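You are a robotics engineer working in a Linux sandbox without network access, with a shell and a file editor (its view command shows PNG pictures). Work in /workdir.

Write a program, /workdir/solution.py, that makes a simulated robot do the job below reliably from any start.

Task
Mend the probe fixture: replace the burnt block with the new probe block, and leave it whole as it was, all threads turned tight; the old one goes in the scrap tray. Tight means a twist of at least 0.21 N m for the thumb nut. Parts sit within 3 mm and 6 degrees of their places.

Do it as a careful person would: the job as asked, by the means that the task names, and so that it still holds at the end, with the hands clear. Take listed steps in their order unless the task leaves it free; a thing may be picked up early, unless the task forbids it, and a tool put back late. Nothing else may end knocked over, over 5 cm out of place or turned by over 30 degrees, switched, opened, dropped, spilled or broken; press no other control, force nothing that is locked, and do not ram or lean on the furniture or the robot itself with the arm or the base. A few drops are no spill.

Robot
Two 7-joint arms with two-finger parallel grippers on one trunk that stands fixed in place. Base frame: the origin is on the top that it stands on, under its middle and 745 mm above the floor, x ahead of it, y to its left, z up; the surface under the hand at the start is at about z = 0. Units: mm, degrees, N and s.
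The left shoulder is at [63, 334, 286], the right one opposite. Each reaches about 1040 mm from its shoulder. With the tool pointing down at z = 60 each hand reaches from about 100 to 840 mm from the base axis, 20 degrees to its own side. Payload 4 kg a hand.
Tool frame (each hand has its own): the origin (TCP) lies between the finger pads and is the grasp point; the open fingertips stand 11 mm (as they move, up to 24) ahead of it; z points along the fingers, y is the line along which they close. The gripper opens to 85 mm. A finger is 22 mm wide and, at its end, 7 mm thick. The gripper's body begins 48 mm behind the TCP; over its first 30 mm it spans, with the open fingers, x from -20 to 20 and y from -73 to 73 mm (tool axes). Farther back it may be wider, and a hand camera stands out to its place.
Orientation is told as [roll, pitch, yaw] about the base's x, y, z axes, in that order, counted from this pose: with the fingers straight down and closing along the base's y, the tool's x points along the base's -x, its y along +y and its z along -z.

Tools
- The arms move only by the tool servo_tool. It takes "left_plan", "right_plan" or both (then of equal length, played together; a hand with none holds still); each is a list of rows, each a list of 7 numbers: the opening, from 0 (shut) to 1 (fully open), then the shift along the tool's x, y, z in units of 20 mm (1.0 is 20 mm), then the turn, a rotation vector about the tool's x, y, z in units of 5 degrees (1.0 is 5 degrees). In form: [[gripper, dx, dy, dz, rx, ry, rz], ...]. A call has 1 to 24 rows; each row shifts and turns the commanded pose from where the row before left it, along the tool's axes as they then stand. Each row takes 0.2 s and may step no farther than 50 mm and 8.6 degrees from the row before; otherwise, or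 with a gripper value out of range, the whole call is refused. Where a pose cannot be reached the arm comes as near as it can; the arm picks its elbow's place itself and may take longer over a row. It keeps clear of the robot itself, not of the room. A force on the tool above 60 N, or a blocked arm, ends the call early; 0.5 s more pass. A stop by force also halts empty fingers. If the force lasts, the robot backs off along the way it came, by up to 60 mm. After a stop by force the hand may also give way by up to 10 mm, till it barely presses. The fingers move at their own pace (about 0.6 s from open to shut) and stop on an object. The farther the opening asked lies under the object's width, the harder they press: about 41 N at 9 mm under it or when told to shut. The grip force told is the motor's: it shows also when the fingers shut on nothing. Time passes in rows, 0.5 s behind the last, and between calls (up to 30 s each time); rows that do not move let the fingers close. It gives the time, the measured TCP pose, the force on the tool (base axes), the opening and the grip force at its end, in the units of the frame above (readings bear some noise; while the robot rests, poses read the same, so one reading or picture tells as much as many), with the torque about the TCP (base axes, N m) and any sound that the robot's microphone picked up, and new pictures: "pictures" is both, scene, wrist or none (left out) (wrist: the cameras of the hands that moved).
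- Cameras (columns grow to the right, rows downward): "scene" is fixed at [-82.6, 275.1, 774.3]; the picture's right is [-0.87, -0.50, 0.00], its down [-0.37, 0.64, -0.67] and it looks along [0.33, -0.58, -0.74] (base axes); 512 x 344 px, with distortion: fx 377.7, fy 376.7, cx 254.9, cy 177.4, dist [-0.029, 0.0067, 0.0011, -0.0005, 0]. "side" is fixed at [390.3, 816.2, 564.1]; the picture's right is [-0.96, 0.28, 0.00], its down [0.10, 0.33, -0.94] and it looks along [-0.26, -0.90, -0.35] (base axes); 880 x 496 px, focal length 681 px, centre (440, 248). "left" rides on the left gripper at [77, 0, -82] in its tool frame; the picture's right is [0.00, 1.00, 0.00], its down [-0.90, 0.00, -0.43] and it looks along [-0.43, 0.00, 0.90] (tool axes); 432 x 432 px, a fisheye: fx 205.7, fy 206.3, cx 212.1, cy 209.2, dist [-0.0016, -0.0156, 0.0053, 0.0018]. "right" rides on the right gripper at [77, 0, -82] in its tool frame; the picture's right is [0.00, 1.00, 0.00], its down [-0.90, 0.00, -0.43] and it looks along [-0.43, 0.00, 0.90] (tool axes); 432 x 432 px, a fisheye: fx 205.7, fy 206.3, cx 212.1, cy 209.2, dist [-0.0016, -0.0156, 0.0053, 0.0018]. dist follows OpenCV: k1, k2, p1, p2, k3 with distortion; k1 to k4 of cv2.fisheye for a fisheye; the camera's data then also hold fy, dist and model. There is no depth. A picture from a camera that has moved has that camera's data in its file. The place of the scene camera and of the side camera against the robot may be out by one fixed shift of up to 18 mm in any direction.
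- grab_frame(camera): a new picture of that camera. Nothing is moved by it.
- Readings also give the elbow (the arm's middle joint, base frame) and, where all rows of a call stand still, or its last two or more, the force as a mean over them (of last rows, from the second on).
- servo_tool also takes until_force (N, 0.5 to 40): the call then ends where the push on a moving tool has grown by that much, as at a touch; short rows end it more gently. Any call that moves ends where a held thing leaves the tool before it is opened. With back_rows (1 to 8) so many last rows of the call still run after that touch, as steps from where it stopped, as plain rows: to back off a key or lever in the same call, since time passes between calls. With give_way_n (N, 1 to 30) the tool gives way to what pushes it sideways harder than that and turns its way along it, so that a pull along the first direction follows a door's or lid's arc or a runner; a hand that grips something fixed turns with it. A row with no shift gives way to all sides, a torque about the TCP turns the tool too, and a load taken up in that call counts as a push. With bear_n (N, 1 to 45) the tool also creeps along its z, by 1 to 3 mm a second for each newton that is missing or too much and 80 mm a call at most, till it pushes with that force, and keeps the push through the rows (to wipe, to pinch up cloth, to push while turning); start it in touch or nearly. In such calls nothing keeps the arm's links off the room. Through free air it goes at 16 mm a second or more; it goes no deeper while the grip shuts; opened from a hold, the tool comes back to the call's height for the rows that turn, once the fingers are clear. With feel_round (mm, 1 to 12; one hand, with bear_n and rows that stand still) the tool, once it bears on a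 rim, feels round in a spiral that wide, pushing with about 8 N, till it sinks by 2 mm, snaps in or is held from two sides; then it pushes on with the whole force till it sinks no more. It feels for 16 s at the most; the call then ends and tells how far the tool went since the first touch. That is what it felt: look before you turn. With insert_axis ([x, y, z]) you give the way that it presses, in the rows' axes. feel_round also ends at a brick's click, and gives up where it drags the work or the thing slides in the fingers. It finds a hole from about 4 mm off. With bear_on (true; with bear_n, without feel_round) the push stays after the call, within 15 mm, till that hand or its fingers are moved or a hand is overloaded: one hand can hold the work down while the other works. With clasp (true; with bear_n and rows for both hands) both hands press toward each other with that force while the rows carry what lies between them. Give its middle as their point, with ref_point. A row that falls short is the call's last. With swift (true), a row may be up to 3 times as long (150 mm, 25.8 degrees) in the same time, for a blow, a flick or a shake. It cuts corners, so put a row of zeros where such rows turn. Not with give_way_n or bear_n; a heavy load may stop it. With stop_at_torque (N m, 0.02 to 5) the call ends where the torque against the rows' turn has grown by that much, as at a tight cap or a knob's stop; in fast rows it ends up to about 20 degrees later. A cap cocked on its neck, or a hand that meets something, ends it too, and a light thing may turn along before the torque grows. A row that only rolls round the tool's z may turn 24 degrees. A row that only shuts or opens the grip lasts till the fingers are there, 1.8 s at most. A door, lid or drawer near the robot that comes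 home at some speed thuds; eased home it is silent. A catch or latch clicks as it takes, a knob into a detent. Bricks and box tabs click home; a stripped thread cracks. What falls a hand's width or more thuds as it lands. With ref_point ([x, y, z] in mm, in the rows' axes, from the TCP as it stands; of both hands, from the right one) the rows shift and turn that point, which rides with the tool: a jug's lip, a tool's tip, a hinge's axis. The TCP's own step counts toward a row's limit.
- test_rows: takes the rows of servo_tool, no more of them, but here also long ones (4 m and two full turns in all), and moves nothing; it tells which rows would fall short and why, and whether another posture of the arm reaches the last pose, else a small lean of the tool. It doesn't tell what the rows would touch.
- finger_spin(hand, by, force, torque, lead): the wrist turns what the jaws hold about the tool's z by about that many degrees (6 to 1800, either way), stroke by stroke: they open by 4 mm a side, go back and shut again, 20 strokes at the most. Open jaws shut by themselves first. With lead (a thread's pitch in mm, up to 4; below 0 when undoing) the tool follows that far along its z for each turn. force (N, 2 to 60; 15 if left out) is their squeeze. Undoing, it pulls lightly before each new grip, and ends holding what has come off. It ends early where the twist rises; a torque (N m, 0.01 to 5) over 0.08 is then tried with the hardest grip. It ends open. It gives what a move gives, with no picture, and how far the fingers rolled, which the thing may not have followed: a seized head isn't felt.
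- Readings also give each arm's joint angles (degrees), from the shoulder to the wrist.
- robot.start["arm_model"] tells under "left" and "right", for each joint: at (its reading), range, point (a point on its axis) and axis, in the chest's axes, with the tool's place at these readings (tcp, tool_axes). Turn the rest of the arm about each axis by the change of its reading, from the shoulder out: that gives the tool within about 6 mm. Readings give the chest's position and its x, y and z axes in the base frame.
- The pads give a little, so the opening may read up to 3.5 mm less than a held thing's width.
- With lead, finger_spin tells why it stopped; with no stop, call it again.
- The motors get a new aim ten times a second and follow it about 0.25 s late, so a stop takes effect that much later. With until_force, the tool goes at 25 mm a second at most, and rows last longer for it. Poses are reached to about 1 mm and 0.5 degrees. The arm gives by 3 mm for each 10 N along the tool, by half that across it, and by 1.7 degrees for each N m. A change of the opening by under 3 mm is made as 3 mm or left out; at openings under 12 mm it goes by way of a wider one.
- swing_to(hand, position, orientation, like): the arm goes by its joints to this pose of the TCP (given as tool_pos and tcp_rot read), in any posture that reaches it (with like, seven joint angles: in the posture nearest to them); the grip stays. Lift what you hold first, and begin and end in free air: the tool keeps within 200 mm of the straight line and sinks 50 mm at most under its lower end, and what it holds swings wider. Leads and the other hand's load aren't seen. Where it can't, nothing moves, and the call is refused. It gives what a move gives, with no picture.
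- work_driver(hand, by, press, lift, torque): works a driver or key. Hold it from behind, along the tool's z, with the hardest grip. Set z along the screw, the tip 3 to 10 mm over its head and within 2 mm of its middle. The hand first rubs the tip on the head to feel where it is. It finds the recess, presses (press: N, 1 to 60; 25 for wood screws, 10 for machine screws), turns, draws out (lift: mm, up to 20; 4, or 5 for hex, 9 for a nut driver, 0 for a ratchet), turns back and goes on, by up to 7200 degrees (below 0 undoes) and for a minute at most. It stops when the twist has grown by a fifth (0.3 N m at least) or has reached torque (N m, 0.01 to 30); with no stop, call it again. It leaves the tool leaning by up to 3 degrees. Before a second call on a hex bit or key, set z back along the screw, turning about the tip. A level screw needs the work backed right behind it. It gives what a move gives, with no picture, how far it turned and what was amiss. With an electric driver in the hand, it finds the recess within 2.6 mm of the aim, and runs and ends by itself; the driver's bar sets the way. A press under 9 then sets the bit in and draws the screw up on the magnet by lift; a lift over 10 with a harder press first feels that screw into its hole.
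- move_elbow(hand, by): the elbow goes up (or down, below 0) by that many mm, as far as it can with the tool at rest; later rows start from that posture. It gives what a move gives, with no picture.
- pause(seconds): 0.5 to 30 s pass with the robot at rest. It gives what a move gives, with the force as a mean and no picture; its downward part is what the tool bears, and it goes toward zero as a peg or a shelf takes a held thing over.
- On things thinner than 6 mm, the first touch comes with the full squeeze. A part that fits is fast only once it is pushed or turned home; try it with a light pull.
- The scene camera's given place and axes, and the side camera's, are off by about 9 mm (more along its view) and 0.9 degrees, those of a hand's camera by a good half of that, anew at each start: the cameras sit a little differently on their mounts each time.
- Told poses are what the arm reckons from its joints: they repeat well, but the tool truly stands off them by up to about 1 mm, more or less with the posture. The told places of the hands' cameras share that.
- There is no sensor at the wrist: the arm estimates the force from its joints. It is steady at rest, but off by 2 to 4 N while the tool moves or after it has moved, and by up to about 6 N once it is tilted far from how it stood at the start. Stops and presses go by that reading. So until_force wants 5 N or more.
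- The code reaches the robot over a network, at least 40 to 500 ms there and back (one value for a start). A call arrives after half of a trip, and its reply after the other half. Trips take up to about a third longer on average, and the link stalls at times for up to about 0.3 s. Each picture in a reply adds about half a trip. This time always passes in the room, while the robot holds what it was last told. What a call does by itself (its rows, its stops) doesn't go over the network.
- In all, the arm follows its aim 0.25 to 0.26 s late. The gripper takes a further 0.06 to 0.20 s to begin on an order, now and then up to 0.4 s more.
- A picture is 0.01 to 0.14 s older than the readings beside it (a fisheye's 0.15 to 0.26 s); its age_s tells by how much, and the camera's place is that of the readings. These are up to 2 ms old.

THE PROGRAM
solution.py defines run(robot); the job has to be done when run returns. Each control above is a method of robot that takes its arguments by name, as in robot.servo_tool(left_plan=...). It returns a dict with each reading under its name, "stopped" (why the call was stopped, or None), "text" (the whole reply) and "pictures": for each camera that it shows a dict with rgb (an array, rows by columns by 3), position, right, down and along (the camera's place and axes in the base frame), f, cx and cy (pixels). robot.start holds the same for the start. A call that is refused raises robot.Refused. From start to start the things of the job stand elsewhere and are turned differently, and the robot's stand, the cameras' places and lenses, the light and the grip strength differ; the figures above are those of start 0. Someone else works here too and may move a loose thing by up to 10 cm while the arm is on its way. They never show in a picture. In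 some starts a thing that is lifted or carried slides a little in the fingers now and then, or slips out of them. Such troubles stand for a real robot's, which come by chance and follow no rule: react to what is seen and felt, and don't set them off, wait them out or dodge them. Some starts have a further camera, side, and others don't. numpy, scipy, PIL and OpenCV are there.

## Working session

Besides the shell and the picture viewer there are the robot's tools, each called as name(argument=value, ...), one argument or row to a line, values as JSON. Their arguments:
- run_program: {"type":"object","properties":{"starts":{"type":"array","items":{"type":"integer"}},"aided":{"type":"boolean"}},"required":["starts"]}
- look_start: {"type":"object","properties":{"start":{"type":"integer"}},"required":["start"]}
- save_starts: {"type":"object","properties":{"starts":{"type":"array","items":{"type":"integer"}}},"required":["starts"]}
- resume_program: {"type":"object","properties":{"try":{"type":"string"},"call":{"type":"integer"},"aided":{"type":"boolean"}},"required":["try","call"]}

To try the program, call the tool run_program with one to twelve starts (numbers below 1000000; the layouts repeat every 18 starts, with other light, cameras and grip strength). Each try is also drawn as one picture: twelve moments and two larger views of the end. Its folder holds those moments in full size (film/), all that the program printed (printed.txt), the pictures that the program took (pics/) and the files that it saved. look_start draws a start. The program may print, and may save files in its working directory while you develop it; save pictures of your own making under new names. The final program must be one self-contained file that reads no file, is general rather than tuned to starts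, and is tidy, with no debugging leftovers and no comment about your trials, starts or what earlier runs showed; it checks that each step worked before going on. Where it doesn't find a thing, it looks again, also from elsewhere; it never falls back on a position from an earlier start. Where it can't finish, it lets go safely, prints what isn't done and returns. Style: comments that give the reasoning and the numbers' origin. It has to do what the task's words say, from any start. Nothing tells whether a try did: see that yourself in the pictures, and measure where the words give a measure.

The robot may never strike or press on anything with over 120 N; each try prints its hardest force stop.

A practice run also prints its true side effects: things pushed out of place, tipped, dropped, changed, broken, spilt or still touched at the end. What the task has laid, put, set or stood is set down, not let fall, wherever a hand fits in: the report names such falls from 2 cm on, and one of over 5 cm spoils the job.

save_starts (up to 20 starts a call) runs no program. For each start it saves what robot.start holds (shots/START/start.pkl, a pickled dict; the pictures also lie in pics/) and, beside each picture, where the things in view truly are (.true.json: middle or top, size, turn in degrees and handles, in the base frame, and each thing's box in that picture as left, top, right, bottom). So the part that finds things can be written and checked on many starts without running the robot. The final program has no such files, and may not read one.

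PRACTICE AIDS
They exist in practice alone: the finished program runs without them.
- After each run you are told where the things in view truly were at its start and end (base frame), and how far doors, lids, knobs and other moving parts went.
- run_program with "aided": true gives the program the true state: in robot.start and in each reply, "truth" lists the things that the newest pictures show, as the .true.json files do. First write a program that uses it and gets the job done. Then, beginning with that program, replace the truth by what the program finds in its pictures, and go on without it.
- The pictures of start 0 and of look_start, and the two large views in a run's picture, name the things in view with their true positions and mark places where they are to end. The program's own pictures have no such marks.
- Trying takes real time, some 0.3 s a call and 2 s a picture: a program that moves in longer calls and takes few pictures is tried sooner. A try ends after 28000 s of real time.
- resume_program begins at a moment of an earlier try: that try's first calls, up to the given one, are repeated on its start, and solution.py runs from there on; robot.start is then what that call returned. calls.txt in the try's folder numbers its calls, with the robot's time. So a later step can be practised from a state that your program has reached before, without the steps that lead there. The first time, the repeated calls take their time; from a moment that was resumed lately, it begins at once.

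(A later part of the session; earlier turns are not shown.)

```bash
cd /workdir && cat src/p1_geom.py src/p2_shapes.py src/p3_vision.py
```

```text
import functools
import itertools

import cv2
import numpy as np
from scipy import ndimage
from scipy.spatial.transform import Rotation

# ---------------------------------------------------------------------------------------------
# Geometry. Millimetres and degrees, in the robot's base frame unless said otherwise.

DOWN = np.diag([-1.0, 1.0, -1.0])  # the tool's axes at roll = pitch = yaw = 0
UP = np.array([0.0, 0.0, 1.0])


def turn(vector):
    """Rotation matrix of a rotation vector."""
    return Rotation.from_rotvec(vector, degrees=True).as_matrix()


def turn_of(matrix):
    return Rotation.from_matrix(matrix).as_rotvec(degrees=True)


def wrap(angle, period=360.0):
    return (angle + period / 2) % period - period / 2


def bearing(vector):
    return float(np.degrees(np.arctan2(vector[1], vector[0])))


def norm(vectors):
    return np.linalg.norm(vectors, axis=-1)


class Pose:
    """A frame: p is its origin and the columns of R are its axes."""

    def __init__(self, p=(0, 0, 0), R=np.eye(3)):
        self.p, self.R = np.array(p, float), np.array(R, float)

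    def __matmul__(self, other):
        return Pose(self.p + self.R @ other.p, self.R @ other.R)

    def __call__(self, points):
        return np.asarray(points, float) @ self.R.T + self.p

    def inverse(self):
        return Pose(-self.R.T @ self.p, self.R.T)

    def moved(self, shift):
        return Pose(self.p + shift, self.R)

    def at_height(self, z):
        return Pose([self.p[0], self.p[1], z], self.R)

    def spun(self, angle):
        """Turned about the vertical through its origin."""
        return Pose(self.p, turn([0, 0, angle]) @ self.R)

    def nudged(self, six):
        """Shifted along and turned about its own axes."""
        return self @ Pose(six[:3], turn(six[3:]))

    def toward(self, other, share):
        return Pose(self.p + share * (other.p - self.p), self.R @ turn(share * turn_of(self.R.T @ other.R)))

    def gap(self, other):
        """Distance and angle to another pose."""
        return float(norm(other.p - self.p)), float(norm(turn_of(self.R.T @ other.R)))

    @property
    def yaw(self):
        """Heading of the x axis, read off the y axis so that it holds for a leaning tool too."""
        return wrap(bearing(self.R[:, 1]) - 90 * np.sign(self.R[2, 2] or 1))

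    @property
    def tilt(self):
        return float(np.degrees(np.arccos(np.clip(self.R[2, 2], -1, 1))))


def flat(x, y, z, yaw):
    return Pose([x, y, z], turn([0, 0, yaw]))


def hand_down(x, y, z, yaw, lean=0.0):
    """Tool pose with the fingers down and the camera standing out toward yaw.

    A positive lean tips the wrist toward the camera's side; the fingers still close level.
    """
    return Pose([x, y, z], turn([0, 0, yaw]) @ turn([0, lean, 0]) @ np.diag([1.0, -1.0, -1.0]))


def box_points(low, high, step):
    """Points on the faces of a box, at most a step apart."""
    axes = [np.linspace(a, b, int(np.ceil(abs(b - a) / step)) + 1) for a, b in zip(low, high)]
    grid = np.stack(np.meshgrid(*axes, indexing="ij"), -1).reshape(-1, 3)
    return grid[((grid == low) | (grid == high)).any(1)]


def robust_fit(residuals, spread, scale, rounds=5):
    """Parameters that make the residuals small; each is held to zero by its prior spread.

    Residuals well over scale count little (Cauchy weights), so a few false edges do no harm.
    """
    spread = np.asarray(spread, float)
    x, free = np.zeros(len(spread)), np.flatnonzero(spread)
    for _ in range(rounds):
        r = residuals(x)
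        J = np.column_stack([(residuals(x + 0.01 * np.eye(len(x))[i]) - r) / 0.01 for i in free])
        w = 1 / (scale ** 2 + r ** 2)
        prior = spread[free] ** -2.0
        x[free] -= np.linalg.solve(J.T @ (w[:, None] * J) + np.diag(prior), J.T @ (w * r) + prior * x[free])
    return x


# ---------------------------------------------------------------------------------------------
# The parts and the hand. Sizes and heights are those of the fixture's parts as measured.

STUD_X = 62.0      # the two studs stand this far from the fixture's middle
STUD_TOP = 63.0    # their tips, which are narrower than the thread below
NUT_PITCH = 1.25
NUT_TRAVEL = 2200  # degrees from tight to free
TRAY_FLOOR = 4.0
TRAY_WALL = 6.0


class Shape:
    """An upright box or disc with its origin in the middle of its underside.

    colour names its pixel class. contrast weighs red, green and blue so that the shape is
    brighter than what it is seen against. reach is its height with what sticks out of its top.
    """

    def __init__(self, size, colour, contrast, reach=None, disc=False, holes=()):
        self.size, self.colour, self.contrast, self.disc = np.array(size, float), colour, contrast, disc
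        self.height, self.reach = size[2], reach or size[2]
        self.half = self.size[:2] / 2
        self.hull = box_points([*-self.half, 0], [*self.half, self.reach], 12)
        self.symmetry = range(0, 360, 30 if disc else 180)  # turns that leave it as it was
        # Points on the edges of the top, and the normals that point off it. The sides are too
        # dark to be told from the mat.
        edges = self.circle(0, self.half[0], 28) if disc else self.rectangle(*self.half)
        edges += [(point, -out) for x in holes for point, out in self.circle(x, 4.3, 14)]
        self.points = np.array([point for point, _ in edges]) + self.height * UP
        self.normals = np.array([out for _, out in edges])

    @staticmethod
    def circle(x, radius, count):
        outs = [np.array([np.cos(a), np.sin(a), 0]) for a in np.arange(count) * 2 * np.pi / count]
        return [(radius * out + [x, 0, 0], out) for out in outs]

    @staticmethod
    def rectangle(a, b):
        along = [np.linspace(3 - h, h - 3, int(h / 2.5)) for h in (a, b)]
        return ([(np.array([x, s * b, 0]), np.array([0.0, s, 0])) for s in (-1, 1) for x in along[0]]
                + [(np.array([s * a, y, 0]), np.array([s, 0.0, 0])) for s in (-1, 1) for y in along[1]])

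    def outside(self, points):
        """How far points of its own frame lie outside its footprint; below zero they are inside."""
        if self.disc:
            return norm(points[..., :2]) - self.half[0]
        d = np.abs(points[..., :2]) - self.half
        return norm(np.maximum(d, 0)) + np.minimum(d.max(-1), 0)


BASE = Shape((200, 100, 12), "blue", (-0.4, -0.4, 1.2))
BLOCK = Shape((150, 40, 16), "cream", (1, -0.2, -0.2), reach=30, holes=(-STUD_X, STUD_X))
PLATE = Shape((150, 48, 10), "white", (1, -0.2, -0.2), holes=(-STUD_X, STUD_X))
NUT = Shape((30, 30, 16), "yellow", (1.2, -0.5, -0.3), disc=True, holes=(0,))
TRAY = Shape((200, 120, 40), "yellow", (1.2, -0.5, -0.5))
STACK = Shape((150, 48, 50), None, None)  # pedestal, block and plate, which stand on the base
SEAT = {BLOCK: 24.0, PLATE: 40.0, NUT: 50.0}  # the height of each part's underside on the fixture


def fingertip(width):
    """How far the fingertips stand ahead of the TCP: they swing on 57 mm links as they close."""
    return 24.3 - 57 + np.sqrt(57 ** 2 - ((width - 13) / 2) ** 2)


def hand_boxes(width):
    """The hand in tool axes as boxes (low corner, high corner), with the fingers this far apart."""
    y, tip = width / 2, fingertip(width)
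    boxes = [([-20, -25, -78], [20, 25, -54]),       # palm
             ([-42, -55, -160], [42, 55, -72]),      # gripper body
             ([-75, -20, -115], [-42, 20, -70]),     # box on the far side
             ([42, -22, -140], [95, 22, -66]),       # hand camera
             ([42, -48, -185], [88, 48, -135]),      # the arm's own camera
             ([-50, -50, -260], [50, 50, -160]),     # wrist tube
             ([-70, -70, -370], [70, 70, -260])]     # wrist joint
    for low, high in (([-11, y, tip - 38], [11, y + 8, tip]),               # pad
                      ([-16, y, -48], [16, y + 26, tip - 38]),              # links
                      ([-20, 25, -78], [20, 62 + y / 4, -48])):             # knuckle
        boxes += [(low, high), ([low[0], -high[1], low[2]], [high[0], -low[1], high[2]])]
    return boxes


@functools.cache
def hand_points(width):
    return np.vstack([box_points(low, high, 12 if high[2] > -100 else 30) for low, high in hand_boxes(width)])


class Thing:
    """A part or the tray: its pose, and its place ("fixture", "mat", "tray", "hand", None if lost)."""

    def __init__(self, name, shape, home=None):
        self.name, self.shape, self.home = name, shape, home
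        self.pose = self.place = None
        self.stud = 0.0       # a nut's place along the fixture
        self.grip = None      # while it is held: the tool's pose in the thing's frame
        self.direct = False   # whether that grip serves to take it home
        self.detours = 0      # how often it was set down on the way
        self.turned_on = None
        self.unfit = set()    # arms that turned out not to reach its home


# ---------------------------------------------------------------------------------------------
# Seeing. Only the hand cameras are used: they come close, and their errors can be measured.

MAT = np.array([0.58, 1.0, 0.67])  # the mat's red, green and blue; pictures are balanced to it
MOUNT_SPREAD = [4, 4, 4, 0.5, 0.5, 0.5]  # the task gives 5 mm and half a degree for a hand camera


class View:
    """A fisheye picture from an arm's camera, balanced and sorted into colour classes."""

    def __init__(self, picture, arm):
        self.arm, self.lens, self.tool, self.width = arm, picture, arm.pose, arm.width
        axes = np.column_stack([picture[key] for key in ("right", "down", "along")])
        self.told = Pose(picture["position"], Rotation.from_matrix(axes).as_matrix())
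        rgb = picture["rgb"].astype(np.float32) + 2
        smooth = cv2.GaussianBlur(rgb, (0, 0), 0.8)
        greenish = (smooth[..., 1] > 1.2 * smooth[..., ::2].max(-1)) & (smooth[..., 1] > 30)
        gain = MAT / (np.median(smooth[greenish], 0) if greenish.sum() > 500 else 100 * MAT)
        self.rgb = (rgb * gain).astype(np.float32)
        r, g, b = np.moveaxis(np.log(smooth * gain), -1, 0)
        red, blue = r - g, b - g
        # Log ratios to green: mat -0.54 and -0.40, base -0.18 and 0.11, block 0.07 and -0.30,
        # plate 0.01 and -0.07, tray and nuts 0.21 and -1.2. The limits lie between them.
        self.classes = {"green": (red < -0.2) & (blue < -0.13) & (g > -1.3),
                        "blue": (red < -0.03) & (blue > -0.03) & (g > -0.7),
                        "cream": (red > -0.07) & (blue > -0.65) & (blue < -0.12) & (g > 0),
                        "white": (np.abs(red) < 0.12) & (blue > -0.2) & (g > 0.25),
                        "yellow": (red > -0.03) & (blue < -0.5) & (g > -0.8),
                        "pale": (np.abs(red) < 0.18) & (np.abs(blue + 0.1) < 0.18) & (g > -0.2)}
        rows, columns = np.indices(g.shape)
        self.clear = np.hypot(rows - g.shape[0] / 2, columns - g.shape[1] / 2) < 0.485 * g.shape[0]
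        boxes = hand_boxes(self.width)
        for low, high in boxes[:2] + boxes[-6:]:
            self.clear &= ~self.cover(self.tool(box_points(low, high, 20)), 2)

    @property
    def camera(self):
        return self.told.nudged(self.arm.mount)

    def project(self, points, camera=None):
        x, y, z = np.moveaxis((camera or self.camera).inverse()(points), -1, 0)
        radius = np.hypot(x, y) + 1e-9
        angle = np.arctan2(radius, z)
        bent = angle * np.polyval([*self.lens["dist"][::-1], 1], np.minimum(angle, 1.3) ** 2) / radius
        return np.stack([self.lens["cx"] + self.lens["f"] * x * bent, self.lens["cy"] + self.lens["fy"] * y * bent], -1)

    def cover(self, points, grow):
        """The pixels that a convex body hides, and so many more around them."""
        mask = np.zeros(self.rgb.shape[:2], np.uint8)
        cv2.fillConvexPoly(mask, cv2.convexHull(np.round(self.project(points)).astype(np.int32)), 1)
        return cv2.dilate(mask, cv2.getStructuringElement(cv2.MORPH_ELLIPSE, (2 * grow + 1,) * 2)) > 0

    @staticmethod
    def sample(image, pixels):
        columns, rows = np.moveaxis(pixels, -1, 0)
        return ndimage.map_coordinates(image.astype(np.float32), [rows, columns], order=1)

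    def share(self, colour, points):
        """Of the points in plain view, the share that has this colour; None if few are in view."""
        pixels = self.project(points)
        seen = self.sample(self.clear, pixels) > 0.9
        return float(self.sample(self.classes[colour], pixels[seen]).mean()) if seen.mean() > 0.35 else None


def find_edges(view, shape, pose, search):
    """The shape's edges in a picture, within so many pixels of where the pose puts them.

    Gives the points of the shape that were found, their pixels, the edges' normals there, and
    how many points were looked for.
    """
    points = shape.points
    pixels = view.project(pose(points))
    tangent = view.project(pose(points + 0.5 * np.cross(UP, shape.normals))) - pixels
    normal = tangent[:, ::-1] * [1, -1] / norm(tangent)[:, None]
    normal *= np.sign((normal * (view.project(pose(points + 0.5 * shape.normals)) - pixels)).sum(1))[:, None]
    steps = np.arange(-search - 1.5, search + 1.6, 0.5)
    line = pixels[:, None] + steps[:, None] * normal[:, None]
    profile = view.sample(view.rgb @ np.float32(shape.contrast), line)
    drop = profile[:, :-4] - profile[:, 4:]  # over 2 pixels, about the blur of an edge
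    steps = steps[2:-2]
    best = np.argmax((drop * np.exp(-(steps / search) ** 2))[:, 1:-1], 1) + 1
    before, peak, after = (drop[np.arange(len(best)), best + i] for i in (-1, 0, 1))
    offset = steps[best] + 0.25 * np.clip((after - before) / np.maximum(2 * peak - before - after, 1e-6), -2, 2)
    visible = view.sample(view.clear, pixels) > 0.9
    found = visible & (peak > 0.1) & (np.abs(offset) < search)  # the mat's grain makes drops under 0.05
    return points[found], (pixels + offset[:, None] * normal)[found], normal[found], int(visible.sum())


def edge_errors(view, edges, pose, camera=None):
    points, pixels, normal, _ = edges
    return ((view.project(pose(points), camera) - pixels) * normal).sum(1)


def fit_pose(views, shape, pose, spread, searches=(6, 3, 2)):
    """Lays the shape's edges on those in the pictures.

    spread says how free each of the pose's six ways is. Gives the pose, and the share of the
    edges in view that it explains.
    """
    for search in searches:
        edges = [find_edges(view, shape, pose, search) for view in views]
        cameras = [view.camera for view in views]

        def errors(x):  # the last parameter takes up a halo, which widens bright things in a picture
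            return np.concatenate([edge_errors(v, e, pose.nudged(x[:6]), c) + x[6] for v, e, c in zip(views, edges, cameras)])

        if sum(len(e[0]) for e in edges) < 12:
            return pose, 0.0
        x = robust_fit(errors, [*spread, 0.1], max(0.5, search / 5))
        agree = (np.abs(errors(x)) < 1.2).sum() / max(sum(e[3] for e in edges), 24)
        pose = pose.nudged(x[:6])
    return pose, float(agree)


def match(view, shape, z, centre, radius, ignore=None, count=1):
    """Likely level poses, best first, of a shape whose underside is at z and that lies on the mat.

    The picture is projected onto the plane of the shape's top. A place scores for the shape's
    colour inside its outline and for bare mat around it, which sets the real parts apart from
    their pictures on the white leaflet. The score is 1 at best.
    """
    cell = 1.5 if shape.disc else 3.0
    gap = 10 if shape is TRAY else 2  # the tray's tall side may show beyond its rim
    extent = int((radius + norm(shape.half) + gap + 10) / cell)
    span = np.arange(-extent, extent + 1) * cell
    plane = np.stack([*np.meshgrid(span + centre[0], span + centre[1], indexing="ij"),
                      np.full((len(span),) * 2, z + shape.height)], -1)
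    pixels = view.project(plane)
    seen = view.sample(view.clear if ignore is None else view.clear & ~ignore, pixels)
    own, green = view.classes[shape.colour], view.classes["green"]
    if shape is not BASE and shape is not TRAY:  # glare bleaches the block's and the nuts' tops
        own = np.maximum(own, 0.6 * (view.classes["white"] | view.classes["cream"]))
    own, green = view.sample(own, pixels), view.sample(green, pixels)
    inside, around = np.float32(seen * (own - green - 0.5 * np.clip(1 - own - green, 0, 1))), np.float32(seen * (2 * green - 1 - own))
    size = int((norm(shape.half) + gap + 10) / cell)
    local = np.stack([*np.meshgrid(*[np.arange(-size, size + 1) * cell] * 2, indexing="ij"), np.zeros((2 * size + 1,) * 2)], -1)
    yaws = [0] if shape.disc else np.arange(0, 180, 5)
    scores = []
    for yaw in yaws:
        d = shape.outside(local @ turn([0, 0, yaw]))
        # Only a band along the rim counts: the middle holds pins, a window or another part.
        body, ring = np.float32((d < -1) & (d > (-16 if shape is BASE else -10))), np.float32((d > gap) & (d < gap + 10))
        scores.append(cv2.matchTemplate(inside, body / body.sum(), cv2.TM_CCORR) * 0.6
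                      + cv2.matchTemplate(around, ring / ring.sum(), cv2.TM_CCORR) * 0.4)
    scores, middles = np.array(scores), plane[size:-size, size:-size]
    best, found = scores.max(0), []
    for _ in range(count):
        at = np.unravel_index(np.argmax(best), best.shape)
        found.append((float(best[at]), flat(*middles[at][:2], z, yaws[np.argmax(scores[:, at[0], at[1]])])))
        best[norm(middles - middles[at]) < shape.size[1]] = -9
    return found


def calibrate(views, fixture):
    """The fixture's pose, from the outline of its base in pictures taken from several sides.

    A camera's mounting error turns with the hand while the base stays, so the same fit finds
    that error too; it is kept in the arm. Also gives the share of the edges that agree.
    """
    arms = sorted({view.arm for view in views}, key=lambda arm: arm.name)
    poses = [fit_pose([view], BASE, match(view, BASE, 0, fixture.p, 25)[0][1], [8, 8, 8, 1, 1, 3])[0] for view in views]
    poses = [pose.spun(180) if abs(wrap(pose.yaw - fixture.yaw)) > 90 else pose for pose in poses]
    for scale in (3.0, 0.5, 0.4):
        edges = [find_edges(view, BASE, pose, 2.5) for view, pose in zip(views, poses)]

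        def errors(x):
            mounts = dict(zip(arms, x[7:].reshape(-1, 6)))
            return np.concatenate([edge_errors(view, e, fixture.nudged(x[:6]), view.told.nudged(mounts[view.arm])) + x[6]
                                   for view, e in zip(views, edges)])

        x = robust_fit(errors, [30, 30, 0, 0, 0, 5, 0.3] + MOUNT_SPREAD * len(arms), scale, rounds=8)
        agree = (np.abs(errors(x)) < 1.2).sum() / max(sum(e[3] for e in edges), 1)
        fixture = fixture.nudged(x[:6])
        for arm, mount in zip(arms, x[7:].reshape(-1, 6)):
            arm.mount = mount
        poses = [fixture] * len(views)
    return fixture, float(agree)
```

```bash
cd /workdir && cat src/p4_room.py src/p5_arm.py src/p6_bench.py
```

```text
# ---------------------------------------------------------------------------------------------
# The room: where the mat is bare, and how high things stand.

class Room:
    """A height map of the bench, made from where pictures show the mat and where they never do."""

    CELL = 4.0
    TALLEST = 280.0  # the leaflet is 265 high
    SLOPE = 2.9      # it is a tent that leans away from the robot, up 265 in 96

    def __init__(self, shoulders):
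        self.cells = np.stack(np.meshgrid(np.arange(-160, 760, self.CELL), np.arange(-1000, 1000, self.CELL), 0,
                                          indexing="ij"), -1)[:, :, 0]
        x, y = self.cells[..., 0], self.cells[..., 1]
        self.seen, self.pale = np.zeros(x.shape, bool), np.zeros(x.shape, bool)
        # The robot keeps its hands off itself, but not what they hold: its mast with foot and
        # bracket and its arms' bases, each with 5 mm to spare.
        self.robot = np.where((x < 72) & (np.abs(y) < 40), 126.0, np.where(np.hypot(x, y) < 57, 95.0, 0.0))
        self.robot[(x < 15) & (np.abs(y) < 28)] = 700
        for shoulder in shoulders:
            self.robot[norm(self.cells[..., :2] - shoulder[:2]) < 55] = 220
        self.fixed = self.bare = self.walls = None

    def distance(self, shape, pose):
        return shape.outside(flat(*pose.p, pose.yaw).inverse()(self.cells))

    def take_in(self, view, bodies):
        """Adds a picture. bodies are the (shape, pose) of known things, which hide only mat."""
        labels, _ = ndimage.label(view.classes["green"])
        mat = (labels > 0) & (np.bincount(labels.ravel())[labels] > 300)  # green specks may be print
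        for shape, pose in bodies:
            mat |= view.cover(pose(shape.hull), 4) & ~view.classes["pale"]
            self.seen |= self.distance(shape, pose) < 6
        pixels = view.project(self.cells)
        self.seen |= view.sample(mat & view.clear, pixels) > 0.9
        self.pale |= view.sample(view.classes["pale"] & view.clear, pixels) > 0.9

        x, y = self.cells[..., 0], self.cells[..., 1]
        xs, ys = x[self.seen.sum(1) > 20, 0], y[0, self.seen.sum(0) > 20]
        if len(xs) == 0 or len(ys) == 0:
            return
        self.walls = (ys.min(), ys.max())  # walls stand right behind the mat's far edge and ends
        inside = (x <= xs.max()) & (y >= ys.min()) & (y <= ys.max())
        hidden = ndimage.binary_opening(~self.seen, np.ones((3, 3))) & (x > xs.min())
        # Mat shows under the tent's ends, so all that lies behind a large hidden patch counts as
        # covered, widening by a cell in three for a leaflet that stands askew. Nearer than 160
        # the mat is hidden by the robot itself, or by something low.
        large = ndimage.binary_opening(hidden & inside & (x > 160), np.ones((8, 8)))
        large = ndimage.binary_dilation(large, iterations=4, mask=hidden)
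        depth = np.zeros(x.shape)
        for row in range(1, len(depth)):
            before = ndimage.maximum_filter1d(depth[row - 1], 3 if row % 3 == 0 else 1)
            depth[row] = np.where((before > 0) | large[row], before + self.CELL, 0)
        top = np.maximum(np.minimum(self.SLOPE * depth, self.TALLEST), 30.0 * hidden)
        carton = large & ~ndimage.binary_dilation(self.pale, iterations=4)  # 100 high, with upright sides
        top = np.where(inside, np.maximum(top, 105.0 * carton), 2000.0)
        self.fixed = np.maximum(ndimage.maximum_filter(top, 5), self.robot)
        self.bare = (self.fixed == 0) & (x > xs.min())

    def heights(self, bodies):
        """The height map with the known things on it, each 4 mm larger than it is."""
        heights = self.fixed.copy()
        for shape, pose in bodies:
            d = self.distance(shape, pose)
            solid = (d < 4) & (d > -TRAY_WALL - 4) if shape is TRAY else d < 4
            heights[solid] = np.maximum(heights[solid], pose(shape.hull)[:, 2].max() + 4)
        return heights

    def leeway(self, bodies):
        """For each cell, how far the bare mat reaches around it."""
        bare = self.bare.copy()
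        for shape, pose in bodies:
            bare &= self.distance(shape, pose) > 0
        return ndimage.distance_transform_edt(bare) * self.CELL

    def read(self, grid, points):
        index = np.round((points[..., :2] - self.cells[0, 0, :2]) / self.CELL).astype(int)
        return grid[np.clip(index[..., 0], 0, grid.shape[0] - 1), np.clip(index[..., 1], 0, grid.shape[1] - 1)]

    def clears(self, heights, points, poses, margin=0.0):
        """Whether points that ride with the tool stay above the height map at all these poses."""
        return all((placed[:, 2] - self.read(heights, placed)).min() >= margin
                   for placed in (pose(points) for pose in poses))


# ---------------------------------------------------------------------------------------------
# Moving an arm.

UPPER_ARM, FOREARM, WRIST = 420.8, 314.4, 309.5  # from the arm model; the last is wrist to TCP
FULL_OPENING = 85.0


class Trouble(Exception):
    """A step did not work out. It may be tried again."""


class Link:
    """Calls the robot's controls and keeps the newest readings."""

    def __init__(self, robot):
        self.robot, self.readings = robot, dict(robot.start)

    def __call__(self, control, **arguments):
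        try:
            reply = getattr(self.robot, control)(**arguments)
        except self.robot.Refused as refusal:
            raise Trouble(f"{control} was refused: {refusal}") from None
        self.readings.update(reply)
        return reply


def between(start, keys, step, angle):
    """Poses along the way through the keys, at most a step and an angle apart."""
    poses = []
    for key in keys:
        distance, rotation = start.gap(key)
        count = max(1, int(np.ceil(max(distance / step, rotation / angle))))
        poses += [start.toward(key, i / count) for i in range(1, count + 1)]
        start = key
    return poses


class Arm:
    def __init__(self, link, name):
        self.link, self.name, self.side = link, name, 1 if name == "left" else -1
        self.shoulder = np.add(link.readings["chest position"], link.readings["arm_model"][name]["point"][1])
        self.mount = np.zeros(6)  # the camera's true place against its told one
        self.aim = self.pose      # the commanded pose, from which rows count
        self.opening = FULL_OPENING
        self.parked = False

    def reading(self, key):
        return self.link.readings[f"{self.name}_{key}"]

    @property
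    def pose(self):
        return Pose(self.reading("tool_pos"), Rotation.from_euler("xyz", self.reading("tcp_rot"), degrees=True).as_matrix() @ DOWN)

    @property
    def width(self):
        return self.reading("grip_width")

    def wrist(self, pose):
        return pose([0, 0, -WRIST]) - self.shoulder

    def twist(self, pose):
        """About the last joint's angle: zero with the camera pointing away from the shoulder."""
        return wrap(pose.yaw - bearing(self.wrist(pose)))

    def strain(self, pose):
        """Small where the arm is at ease, infinite out of its reach.

        The elbow's range lets the wrist be 255 to 722 from the shoulder. The last joint ends at
        175 degrees, of which 25 are left for the elbow's swing.
        """
        stretch, twist = (norm(self.wrist(pose)) - 488) / 234, self.twist(pose) / 150
        return 3 * stretch ** 8 + 2 * twist ** 4 if max(abs(stretch), abs(twist)) <= 1 else np.inf

    def arc(self, start, goal, curved):
        """Keys of a way from pose to pose that never turns the last joint through its stop.

        The way is straight, or curved around the shoulder.
        """
        bearings = [bearing(self.wrist(pose)) for pose in (start, goal)]
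        # Near the stop, the forearm's bearing tells on which side of it the joint is.
        forearm = bearing(self.shoulder + self.wrist(start) - self.reading("elbow")) if abs(self.twist(start)) > 155 else bearings[0]
        yaw = bearings[1] + self.twist(goal) - (bearings[0] + wrap(forearm - bearings[0]) + wrap(start.yaw - forearm))
        count = int(max(abs(yaw) / 50, norm(goal.p - start.p) / 180)) + 1
        ends = [pose.p - self.shoulder for pose in (start, goal)]
        keys = []
        for share in np.arange(1, count + 1) / count:
            key = start.toward(goal.spun(-yaw), share).spun(share * yaw)
            if curved:
                angle, radius = np.dot([1 - share, share], [[np.radians(bearing(end)), norm(end[:2])] for end in ends])
                key.p[:2] = self.shoulder[:2] + radius * np.array([np.cos(angle), np.sin(angle)])
            keys.append(key)
        return keys

    def rows(self, poses):
        steps = [a.inverse() @ b for a, b in zip([self.aim, *poses], poses)]
        return [[self.opening / FULL_OPENING, *(step.p / 20).tolist(), *(turn_of(step.R) / 5).tolist()] for step in steps]

    def still(self, count=1):
        return [[self.opening / FULL_OPENING, 0, 0, 0, 0, 0, 0]] * count

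    def reaches(self, keys):
        """Asks the robot whether it can go through these poses without meeting itself."""
        keys = [key for key, before in zip(keys, [self.aim, *keys]) if max(key.gap(before)) > 0.1]
        return not keys or "every row is in reach" in self.link("test_rows", **{f"{self.name}_plan": self.rows(keys)})["text"]

    def play(self, rows, **options):
        """Runs rows and gives the reason if they were stopped."""
        self.parked = False
        for first in range(0, len(rows), 24):
            stopped = self.link("servo_tool", **{f"{self.name}_plan": rows[first:first + 24]}, **options)["stopped"]
            for row in rows[first:first + 24]:
                self.aim = self.aim.nudged(np.multiply(row[1:], [20, 20, 20, 5, 5, 5]))
            distance, angle = self.aim.gap(self.pose)
            if stopped or distance > 4 or angle > 3:  # the robot then commands the pose that it reached
                self.aim = self.pose
                return stopped or "the arm fell short"
        return None

    def follow(self, keys):
        """Goes through free air, in rows a tenth under the robot's limit of 50 mm and 8.6 degrees."""
        stopped = self.play(self.rows(between(self.aim, keys, 45, 7.8)) + self.still())
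        if stopped:
            raise Trouble(stopped)
        self.aim = self.aim.toward(self.pose, 0.5)  # keeps rounding from adding up

    def settle(self, goal):
        """Goes to a pose nearby, and takes up what the joints' friction leaves of the way."""
        self.follow([goal])
        for _ in range(2):
            distance, angle = self.pose.gap(goal)
            if distance > 0.6 or angle > 0.4:
                self.aim = self.pose
                self.follow([goal])

    def feel_to(self, z, force):
        """Moves slowly up or down to a height. True if a touch of this force ended it sooner."""
        line = self.aim
        stopped = self.play(self.rows(between(line, [line.at_height(z)], 4, 8)), until_force=force)
        if stopped and "as much as was asked" not in stopped:
            raise Trouble(stopped)
        if stopped:
            self.aim = line.at_height(self.pose.p[2])
        return bool(stopped)

    def grip(self, opening):
        self.opening = float(np.clip(opening, 0, FULL_OPENING))
        self.play(self.still(2))

    def roll(self, angle, rise=0.0, step=23.5):
        """Rows that turn a downward tool anticlockwise as seen from above, and raise it."""
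        count = max(1, int(np.ceil(abs(angle) / step)))
        return [[self.opening / FULL_OPENING, 0, 0, -rise / count / 20, 0, 0, -angle / count / 5]] * count

    def look(self):
        """A picture is up to 0.26 s old, so it is taken again while the arm is still settling."""
        for _ in range(4):
            before = self.pose
            picture = self.link("grab_frame", camera=self.name)["pictures"][self.name]
            if max(before.gap(self.pose)) < 0.2:
                break
        return View(picture, self)

    def park(self, wall):
        """Leans the upper arm back by 18 degrees and holds the hand high and to the side.

        That lets the other hand work right next to this arm's base. The forearm swings out as
        far as keeps the hand, 100 in radius, 70 from the wall.
        """
        swing = np.degrees(np.arcsin(np.clip((abs(wall - self.shoulder[1]) - 170) / FOREARM, 0, 0.65)))
        elbow = self.shoulder + turn([0, -18, 0]) @ (UPPER_ARM * UP)
        wrist = elbow + turn([0, 0, self.side * swing]) @ turn([0, -20, 0]) @ [FOREARM, 0, 0]
        reply = self.link("swing_to", hand=self.name, position=(wrist - WRIST * UP).tolist(),
                          orientation=[0.0, 0.0, float(wrap(self.side * swing + 180))],
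                          like=[0.0, -18.0, float(swing), 88.0, 0.0, 110.0, 0.0])
        self.aim, self.parked = self.pose, True
        if reply["stopped"]:
            raise Trouble(reply["stopped"])


# ---------------------------------------------------------------------------------------------
# What is on the bench, how to get a hand somewhere, and how to find things.

LEVEL = [8, 8, 0, 0, 0, 8]  # a thing that lies on the mat can shift and turn, no more
STUD = Shape((9, 9, STUD_TOP), None, None, disc=True)


class Bench:
    def __init__(self, robot):
        self.link = Link(robot)
        self.arms = [Arm(self.link, "left"), Arm(self.link, "right")]
        self.room = Room([arm.shoulder for arm in self.arms])
        self.fixture = self.worker = self.active = None
        self.nuts = [Thing("thumb nut", NUT, "fixture") for _ in range(2)]
        self.nuts[0].stud, self.nuts[1].stud = -STUD_X, STUD_X
        self.plate = Thing("guide plate", PLATE, "fixture")
        self.burnt = Thing("burnt block", BLOCK, "tray")
        self.fresh = Thing("probe block", BLOCK, "fixture")
        self.tray = Thing("scrap tray", TRAY)
        self.things = [*self.nuts, self.plate, self.burnt, self.fresh, self.tray]

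    def seat(self, thing):
        return self.fixture @ Pose([thing.stud, 0, SEAT[thing.shape]])

    def bodies(self, but=None, fixture=True):
        """Shape and pose of all that is known to stand on the bench, with or without the fixture."""
        bodies = [(thing.shape, thing.pose) for thing in self.things
                  if thing is not but and thing.place not in (None, "hand") and (fixture or thing.place != "fixture")]
        if fixture and self.fixture:
            bodies += [(BASE, self.fixture), (STACK, self.fixture)]
            bodies += [(STUD, self.fixture @ Pose([x, 0, 0])) for x in (-STUD_X, STUD_X)]
        return bodies

    @property
    def held(self):
        return next((thing for thing in self.things if thing.place == "hand"), None)

    def load(self, arm):
        """Points on the hand and on what it holds, in tool axes."""
        if self.held and arm is self.active:
            return np.vstack([hand_points(self.held.shape.size[1]), self.held.grip.inverse()(self.held.shape.hull)])
        return hand_points(round(arm.opening))

    # -- Getting about

    def above(self, pose, points, heights):
        """The pose raised till all the points are 10 above the height map, and by 25 at least."""
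        placed = pose(points)
        return pose.moved(max(25, 10 - (placed[:, 2] - self.room.read(heights, placed)).min()) * UP)

    def routes(self, arm, start, goal, points, heights):
        """Clear ways of up, across and down, the lowest first: what is carried stays low."""
        low = min(start.p[2], goal.p[2])
        for height in (low, *(low + np.array([20, 45, 80, 130, 200])), 340):
            ends = [pose.at_height(max(pose.p[2], height)) for pose in (start, goal)]
            for curved in (False, True):
                keys = arm.arc(*ends, curved)
                way = between(ends[0], keys, 10, 6)
                if (all(250 < norm(arm.wrist(pose)) < 728 for pose in way[2:])
                        and self.room.clears(heights, points, way, 6)):
                    # The arm lags and would cut a corner, so it rests there for a row.
                    yield [ends[0]] * 2 * bool(height > start.p[2] + 1) + keys + [ends[1], goal] * bool(height > goal.p[2] + 1)

    def route(self, arm, goal, then=()):
        """Keys of a way to a pose from which the arm can go on through the others, or None."""
        routes = self.routes(arm, arm.aim, goal, self.load(arm), self.room.heights(self.bodies()))
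        return next((keys for keys in itertools.islice(routes, 4) if arm.reaches([*keys, *then])), None)

    def lookout(self, arm):
        """A pose before the arm's own shoulder that is higher than anything on the bench."""
        return hand_down(290, arm.side * 300, 370, 0)

    def retire(self, arm):
        keys = self.route(arm, self.lookout(arm))
        if keys is None:
            raise Trouble(f"the {arm.name} arm finds no way back")
        arm.follow(keys)

    def use(self, arm):
        """Only one arm works at a time; the other is parked."""
        for other in self.arms:
            if other is not arm and not other.parked:
                self.retire(other)
                other.park(self.room.walls[other.side > 0])
        self.active = arm

    # -- Looking

    def look(self, arm):
        view = arm.look()
        if self.held:
            view.clear &= ~view.cover((view.tool @ self.held.grip.inverse())(self.held.shape.hull), 4)
        return view

    def look_from(self, arm, x, y, z, twists=(0, 50, -50, 100, -100)):
        """A picture with the TCP at this point, or None if the hand can't get there."""
        for twist in twists:
            pose = hand_down(x, y, z, bearing(np.array([x, y, 0]) - arm.shoulder) + twist)
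            clear = self.room.clears(self.room.heights(self.bodies()), self.load(arm), [pose], 8)
            keys = self.route(arm, pose) if clear and arm.strain(pose) < np.inf else None
            if keys:
                arm.follow(keys)
                return self.look(arm)
        return None

    def is_burnt(self, view, pose):
        """The scorch leaves a block's middle under half as bright as its ends; pins dim it by a quarter."""
        middle, ends = (np.median(view.sample(view.rgb[..., 1], view.project(pose(
            [[x, y, BLOCK.height] for x in xs for y in (-11, 11)])))) for xs in ((-20, -10, 0, 10, 20), (-68, -54, 54, 68)))
        return middle < 0.55 * ends

    def spot(self, thing, view, centre, radius):
        """The thing's pose on the mat and how sure that is, or None if the picture doesn't show it."""
        others = np.zeros_like(view.clear)
        for shape, pose in self.bodies(but=thing):
            others |= view.cover(pose(shape.hull), 1)
        for score, guess in match(view, thing.shape, 0, centre, radius, others, count=3):
            if score < 0.3:
                break
            pose, agree = fit_pose([view], thing.shape, guess, LEVEL)
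            if agree > 0.45 and (thing.shape is not BLOCK or self.is_burnt(view, pose) == (thing is self.burnt)):
                return pose, score + agree
        return None

    def note(self, thing, pose, place="mat"):
        """Records a pose, turned as near to the one before as the thing's symmetry allows."""
        if thing.pose is not None:
            pose = pose.spun(thing.pose.yaw - pose.yaw - (0 if thing.shape.disc else wrap(thing.pose.yaw - pose.yaw, 180)))
        thing.pose, thing.place = pose, place

    def find(self, thing, views):
        """Looks all over the mat in these pictures. True if the thing is in one of them."""
        sights = [self.spot(thing, view, view.camera.p, min(1.6 * view.camera.p[2], 600)) for view in views]
        if any(sights):
            self.note(thing, max(filter(None, sights), key=lambda sight: sight[1])[0])
        return any(sights)

    def search(self, thing):
        """Looks for a lost thing from above, first where it was and then all along the bench."""
        thing.place = None
        last = (thing.pose or self.fixture).p
        posts = [(x, y, 300) for x in (170, 330) for y in self.fixture.p[1] + np.arange(-450, 451, 180)]
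        posts = [(*last[:2], 170), (*last[:2], 290)] + sorted(posts, key=lambda post: norm(post[:2] - last[:2]))
        for arm in [self.active] + [arm for arm in self.arms if arm is not self.active and not self.held]:
            self.use(arm)
            for post in posts:
                view = self.look_from(arm, *post)
                if view and self.find(thing, [view]):
                    return
        raise Trouble(f"the {thing.name} is nowhere to be seen")

    def find_fixture(self, views):
        sights = []
        for view in views:
            score, guess = match(view, BASE, 0, view.camera.p, 600)[0]
            pose, agree = fit_pose([view], BASE, guess, LEVEL)
            if score > 0.4 and agree > 0.5:
                sights.append((score + agree, pose, view))
        if sights:
            self.fixture = max(sights, key=lambda sight: sight[0])[1]
        return [view for _, _, view in sights]

    def survey(self):
        """Finds the fixture, the new block and the tray, maps the bench and calibrates the cameras."""
        views = [View(self.link.readings["pictures"][arm.name], arm) for arm in self.arms
                 if arm.name in self.link.readings["pictures"]]
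        for arm in self.arms:
            # A hand may start lower than the leaflet's ridge, so it first rises as far as it can.
            out = norm(arm.wrist(arm.aim)[:2])
            top = np.sqrt(max(720 ** 2 - out ** 2, 0)) + arm.shoulder[2] - WRIST
            raised = arm.aim.at_height(max(arm.aim.p[2], min(top, 350)))
            arm.follow([raised, raised] + arm.arc(raised, self.lookout(arm), False))
            views.append(arm.look())
        showing = self.find_fixture(views[-2:])
        for arm, y in itertools.product(self.arms, (100, 450)):
            if not showing:
                arm.follow(arm.arc(arm.aim, hand_down(290, arm.side * y, 370, 0), False))
                views.append(arm.look())
                showing = self.find_fixture(views[-1:])
                arm.follow(arm.arc(arm.aim, self.lookout(arm), False))
        if not showing:
            raise Trouble("the fixture is nowhere to be seen")
        for view in views:
            self.room.take_in(view, self.bodies())

        # The arm next to the fixture can't fold far enough to stand on it; the other one works.
        self.worker = min(self.arms, key=lambda arm: max(
            abs(norm(self.seat(nut).p[:2] - arm.shoulder[:2]) - 488) for nut in self.nuts))
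        self.use(self.worker)
        x, y, _ = self.fixture.p
        views.append(self.look_from(self.worker, x + 30, y, 310))
        for thing in (self.fresh, self.tray):
            self.find(thing, list(filter(None, views[-3:])))
        for view in filter(None, views):
            self.room.take_in(view, self.bodies())
        close = [self.look_from(self.worker, x, y, z, twists) for z, twists in
                 ((200, (-110, -90, -60)), (150, (-30, -10, -50)), (150, (40, 20, 60)), (170, (115, 90, 70)))]
        close = list(filter(None, close))
        self.fixture, agree = calibrate(showing + list(filter(None, views[-1:])) + close, self.fixture)
        if len(close) < 2 or agree < 0.6:
            raise Trouble("the fixture can't be measured well enough")
        for thing in (*self.nuts, self.plate, self.burnt):
            thing.pose, thing.place = self.seat(thing), "fixture"
        for thing in (self.fresh, self.tray):
            if not self.find(thing, list(filter(None, views[-3:])) + close[:1]):
                self.search(thing)
        for view in close:
            self.room.take_in(view, self.bodies())
```

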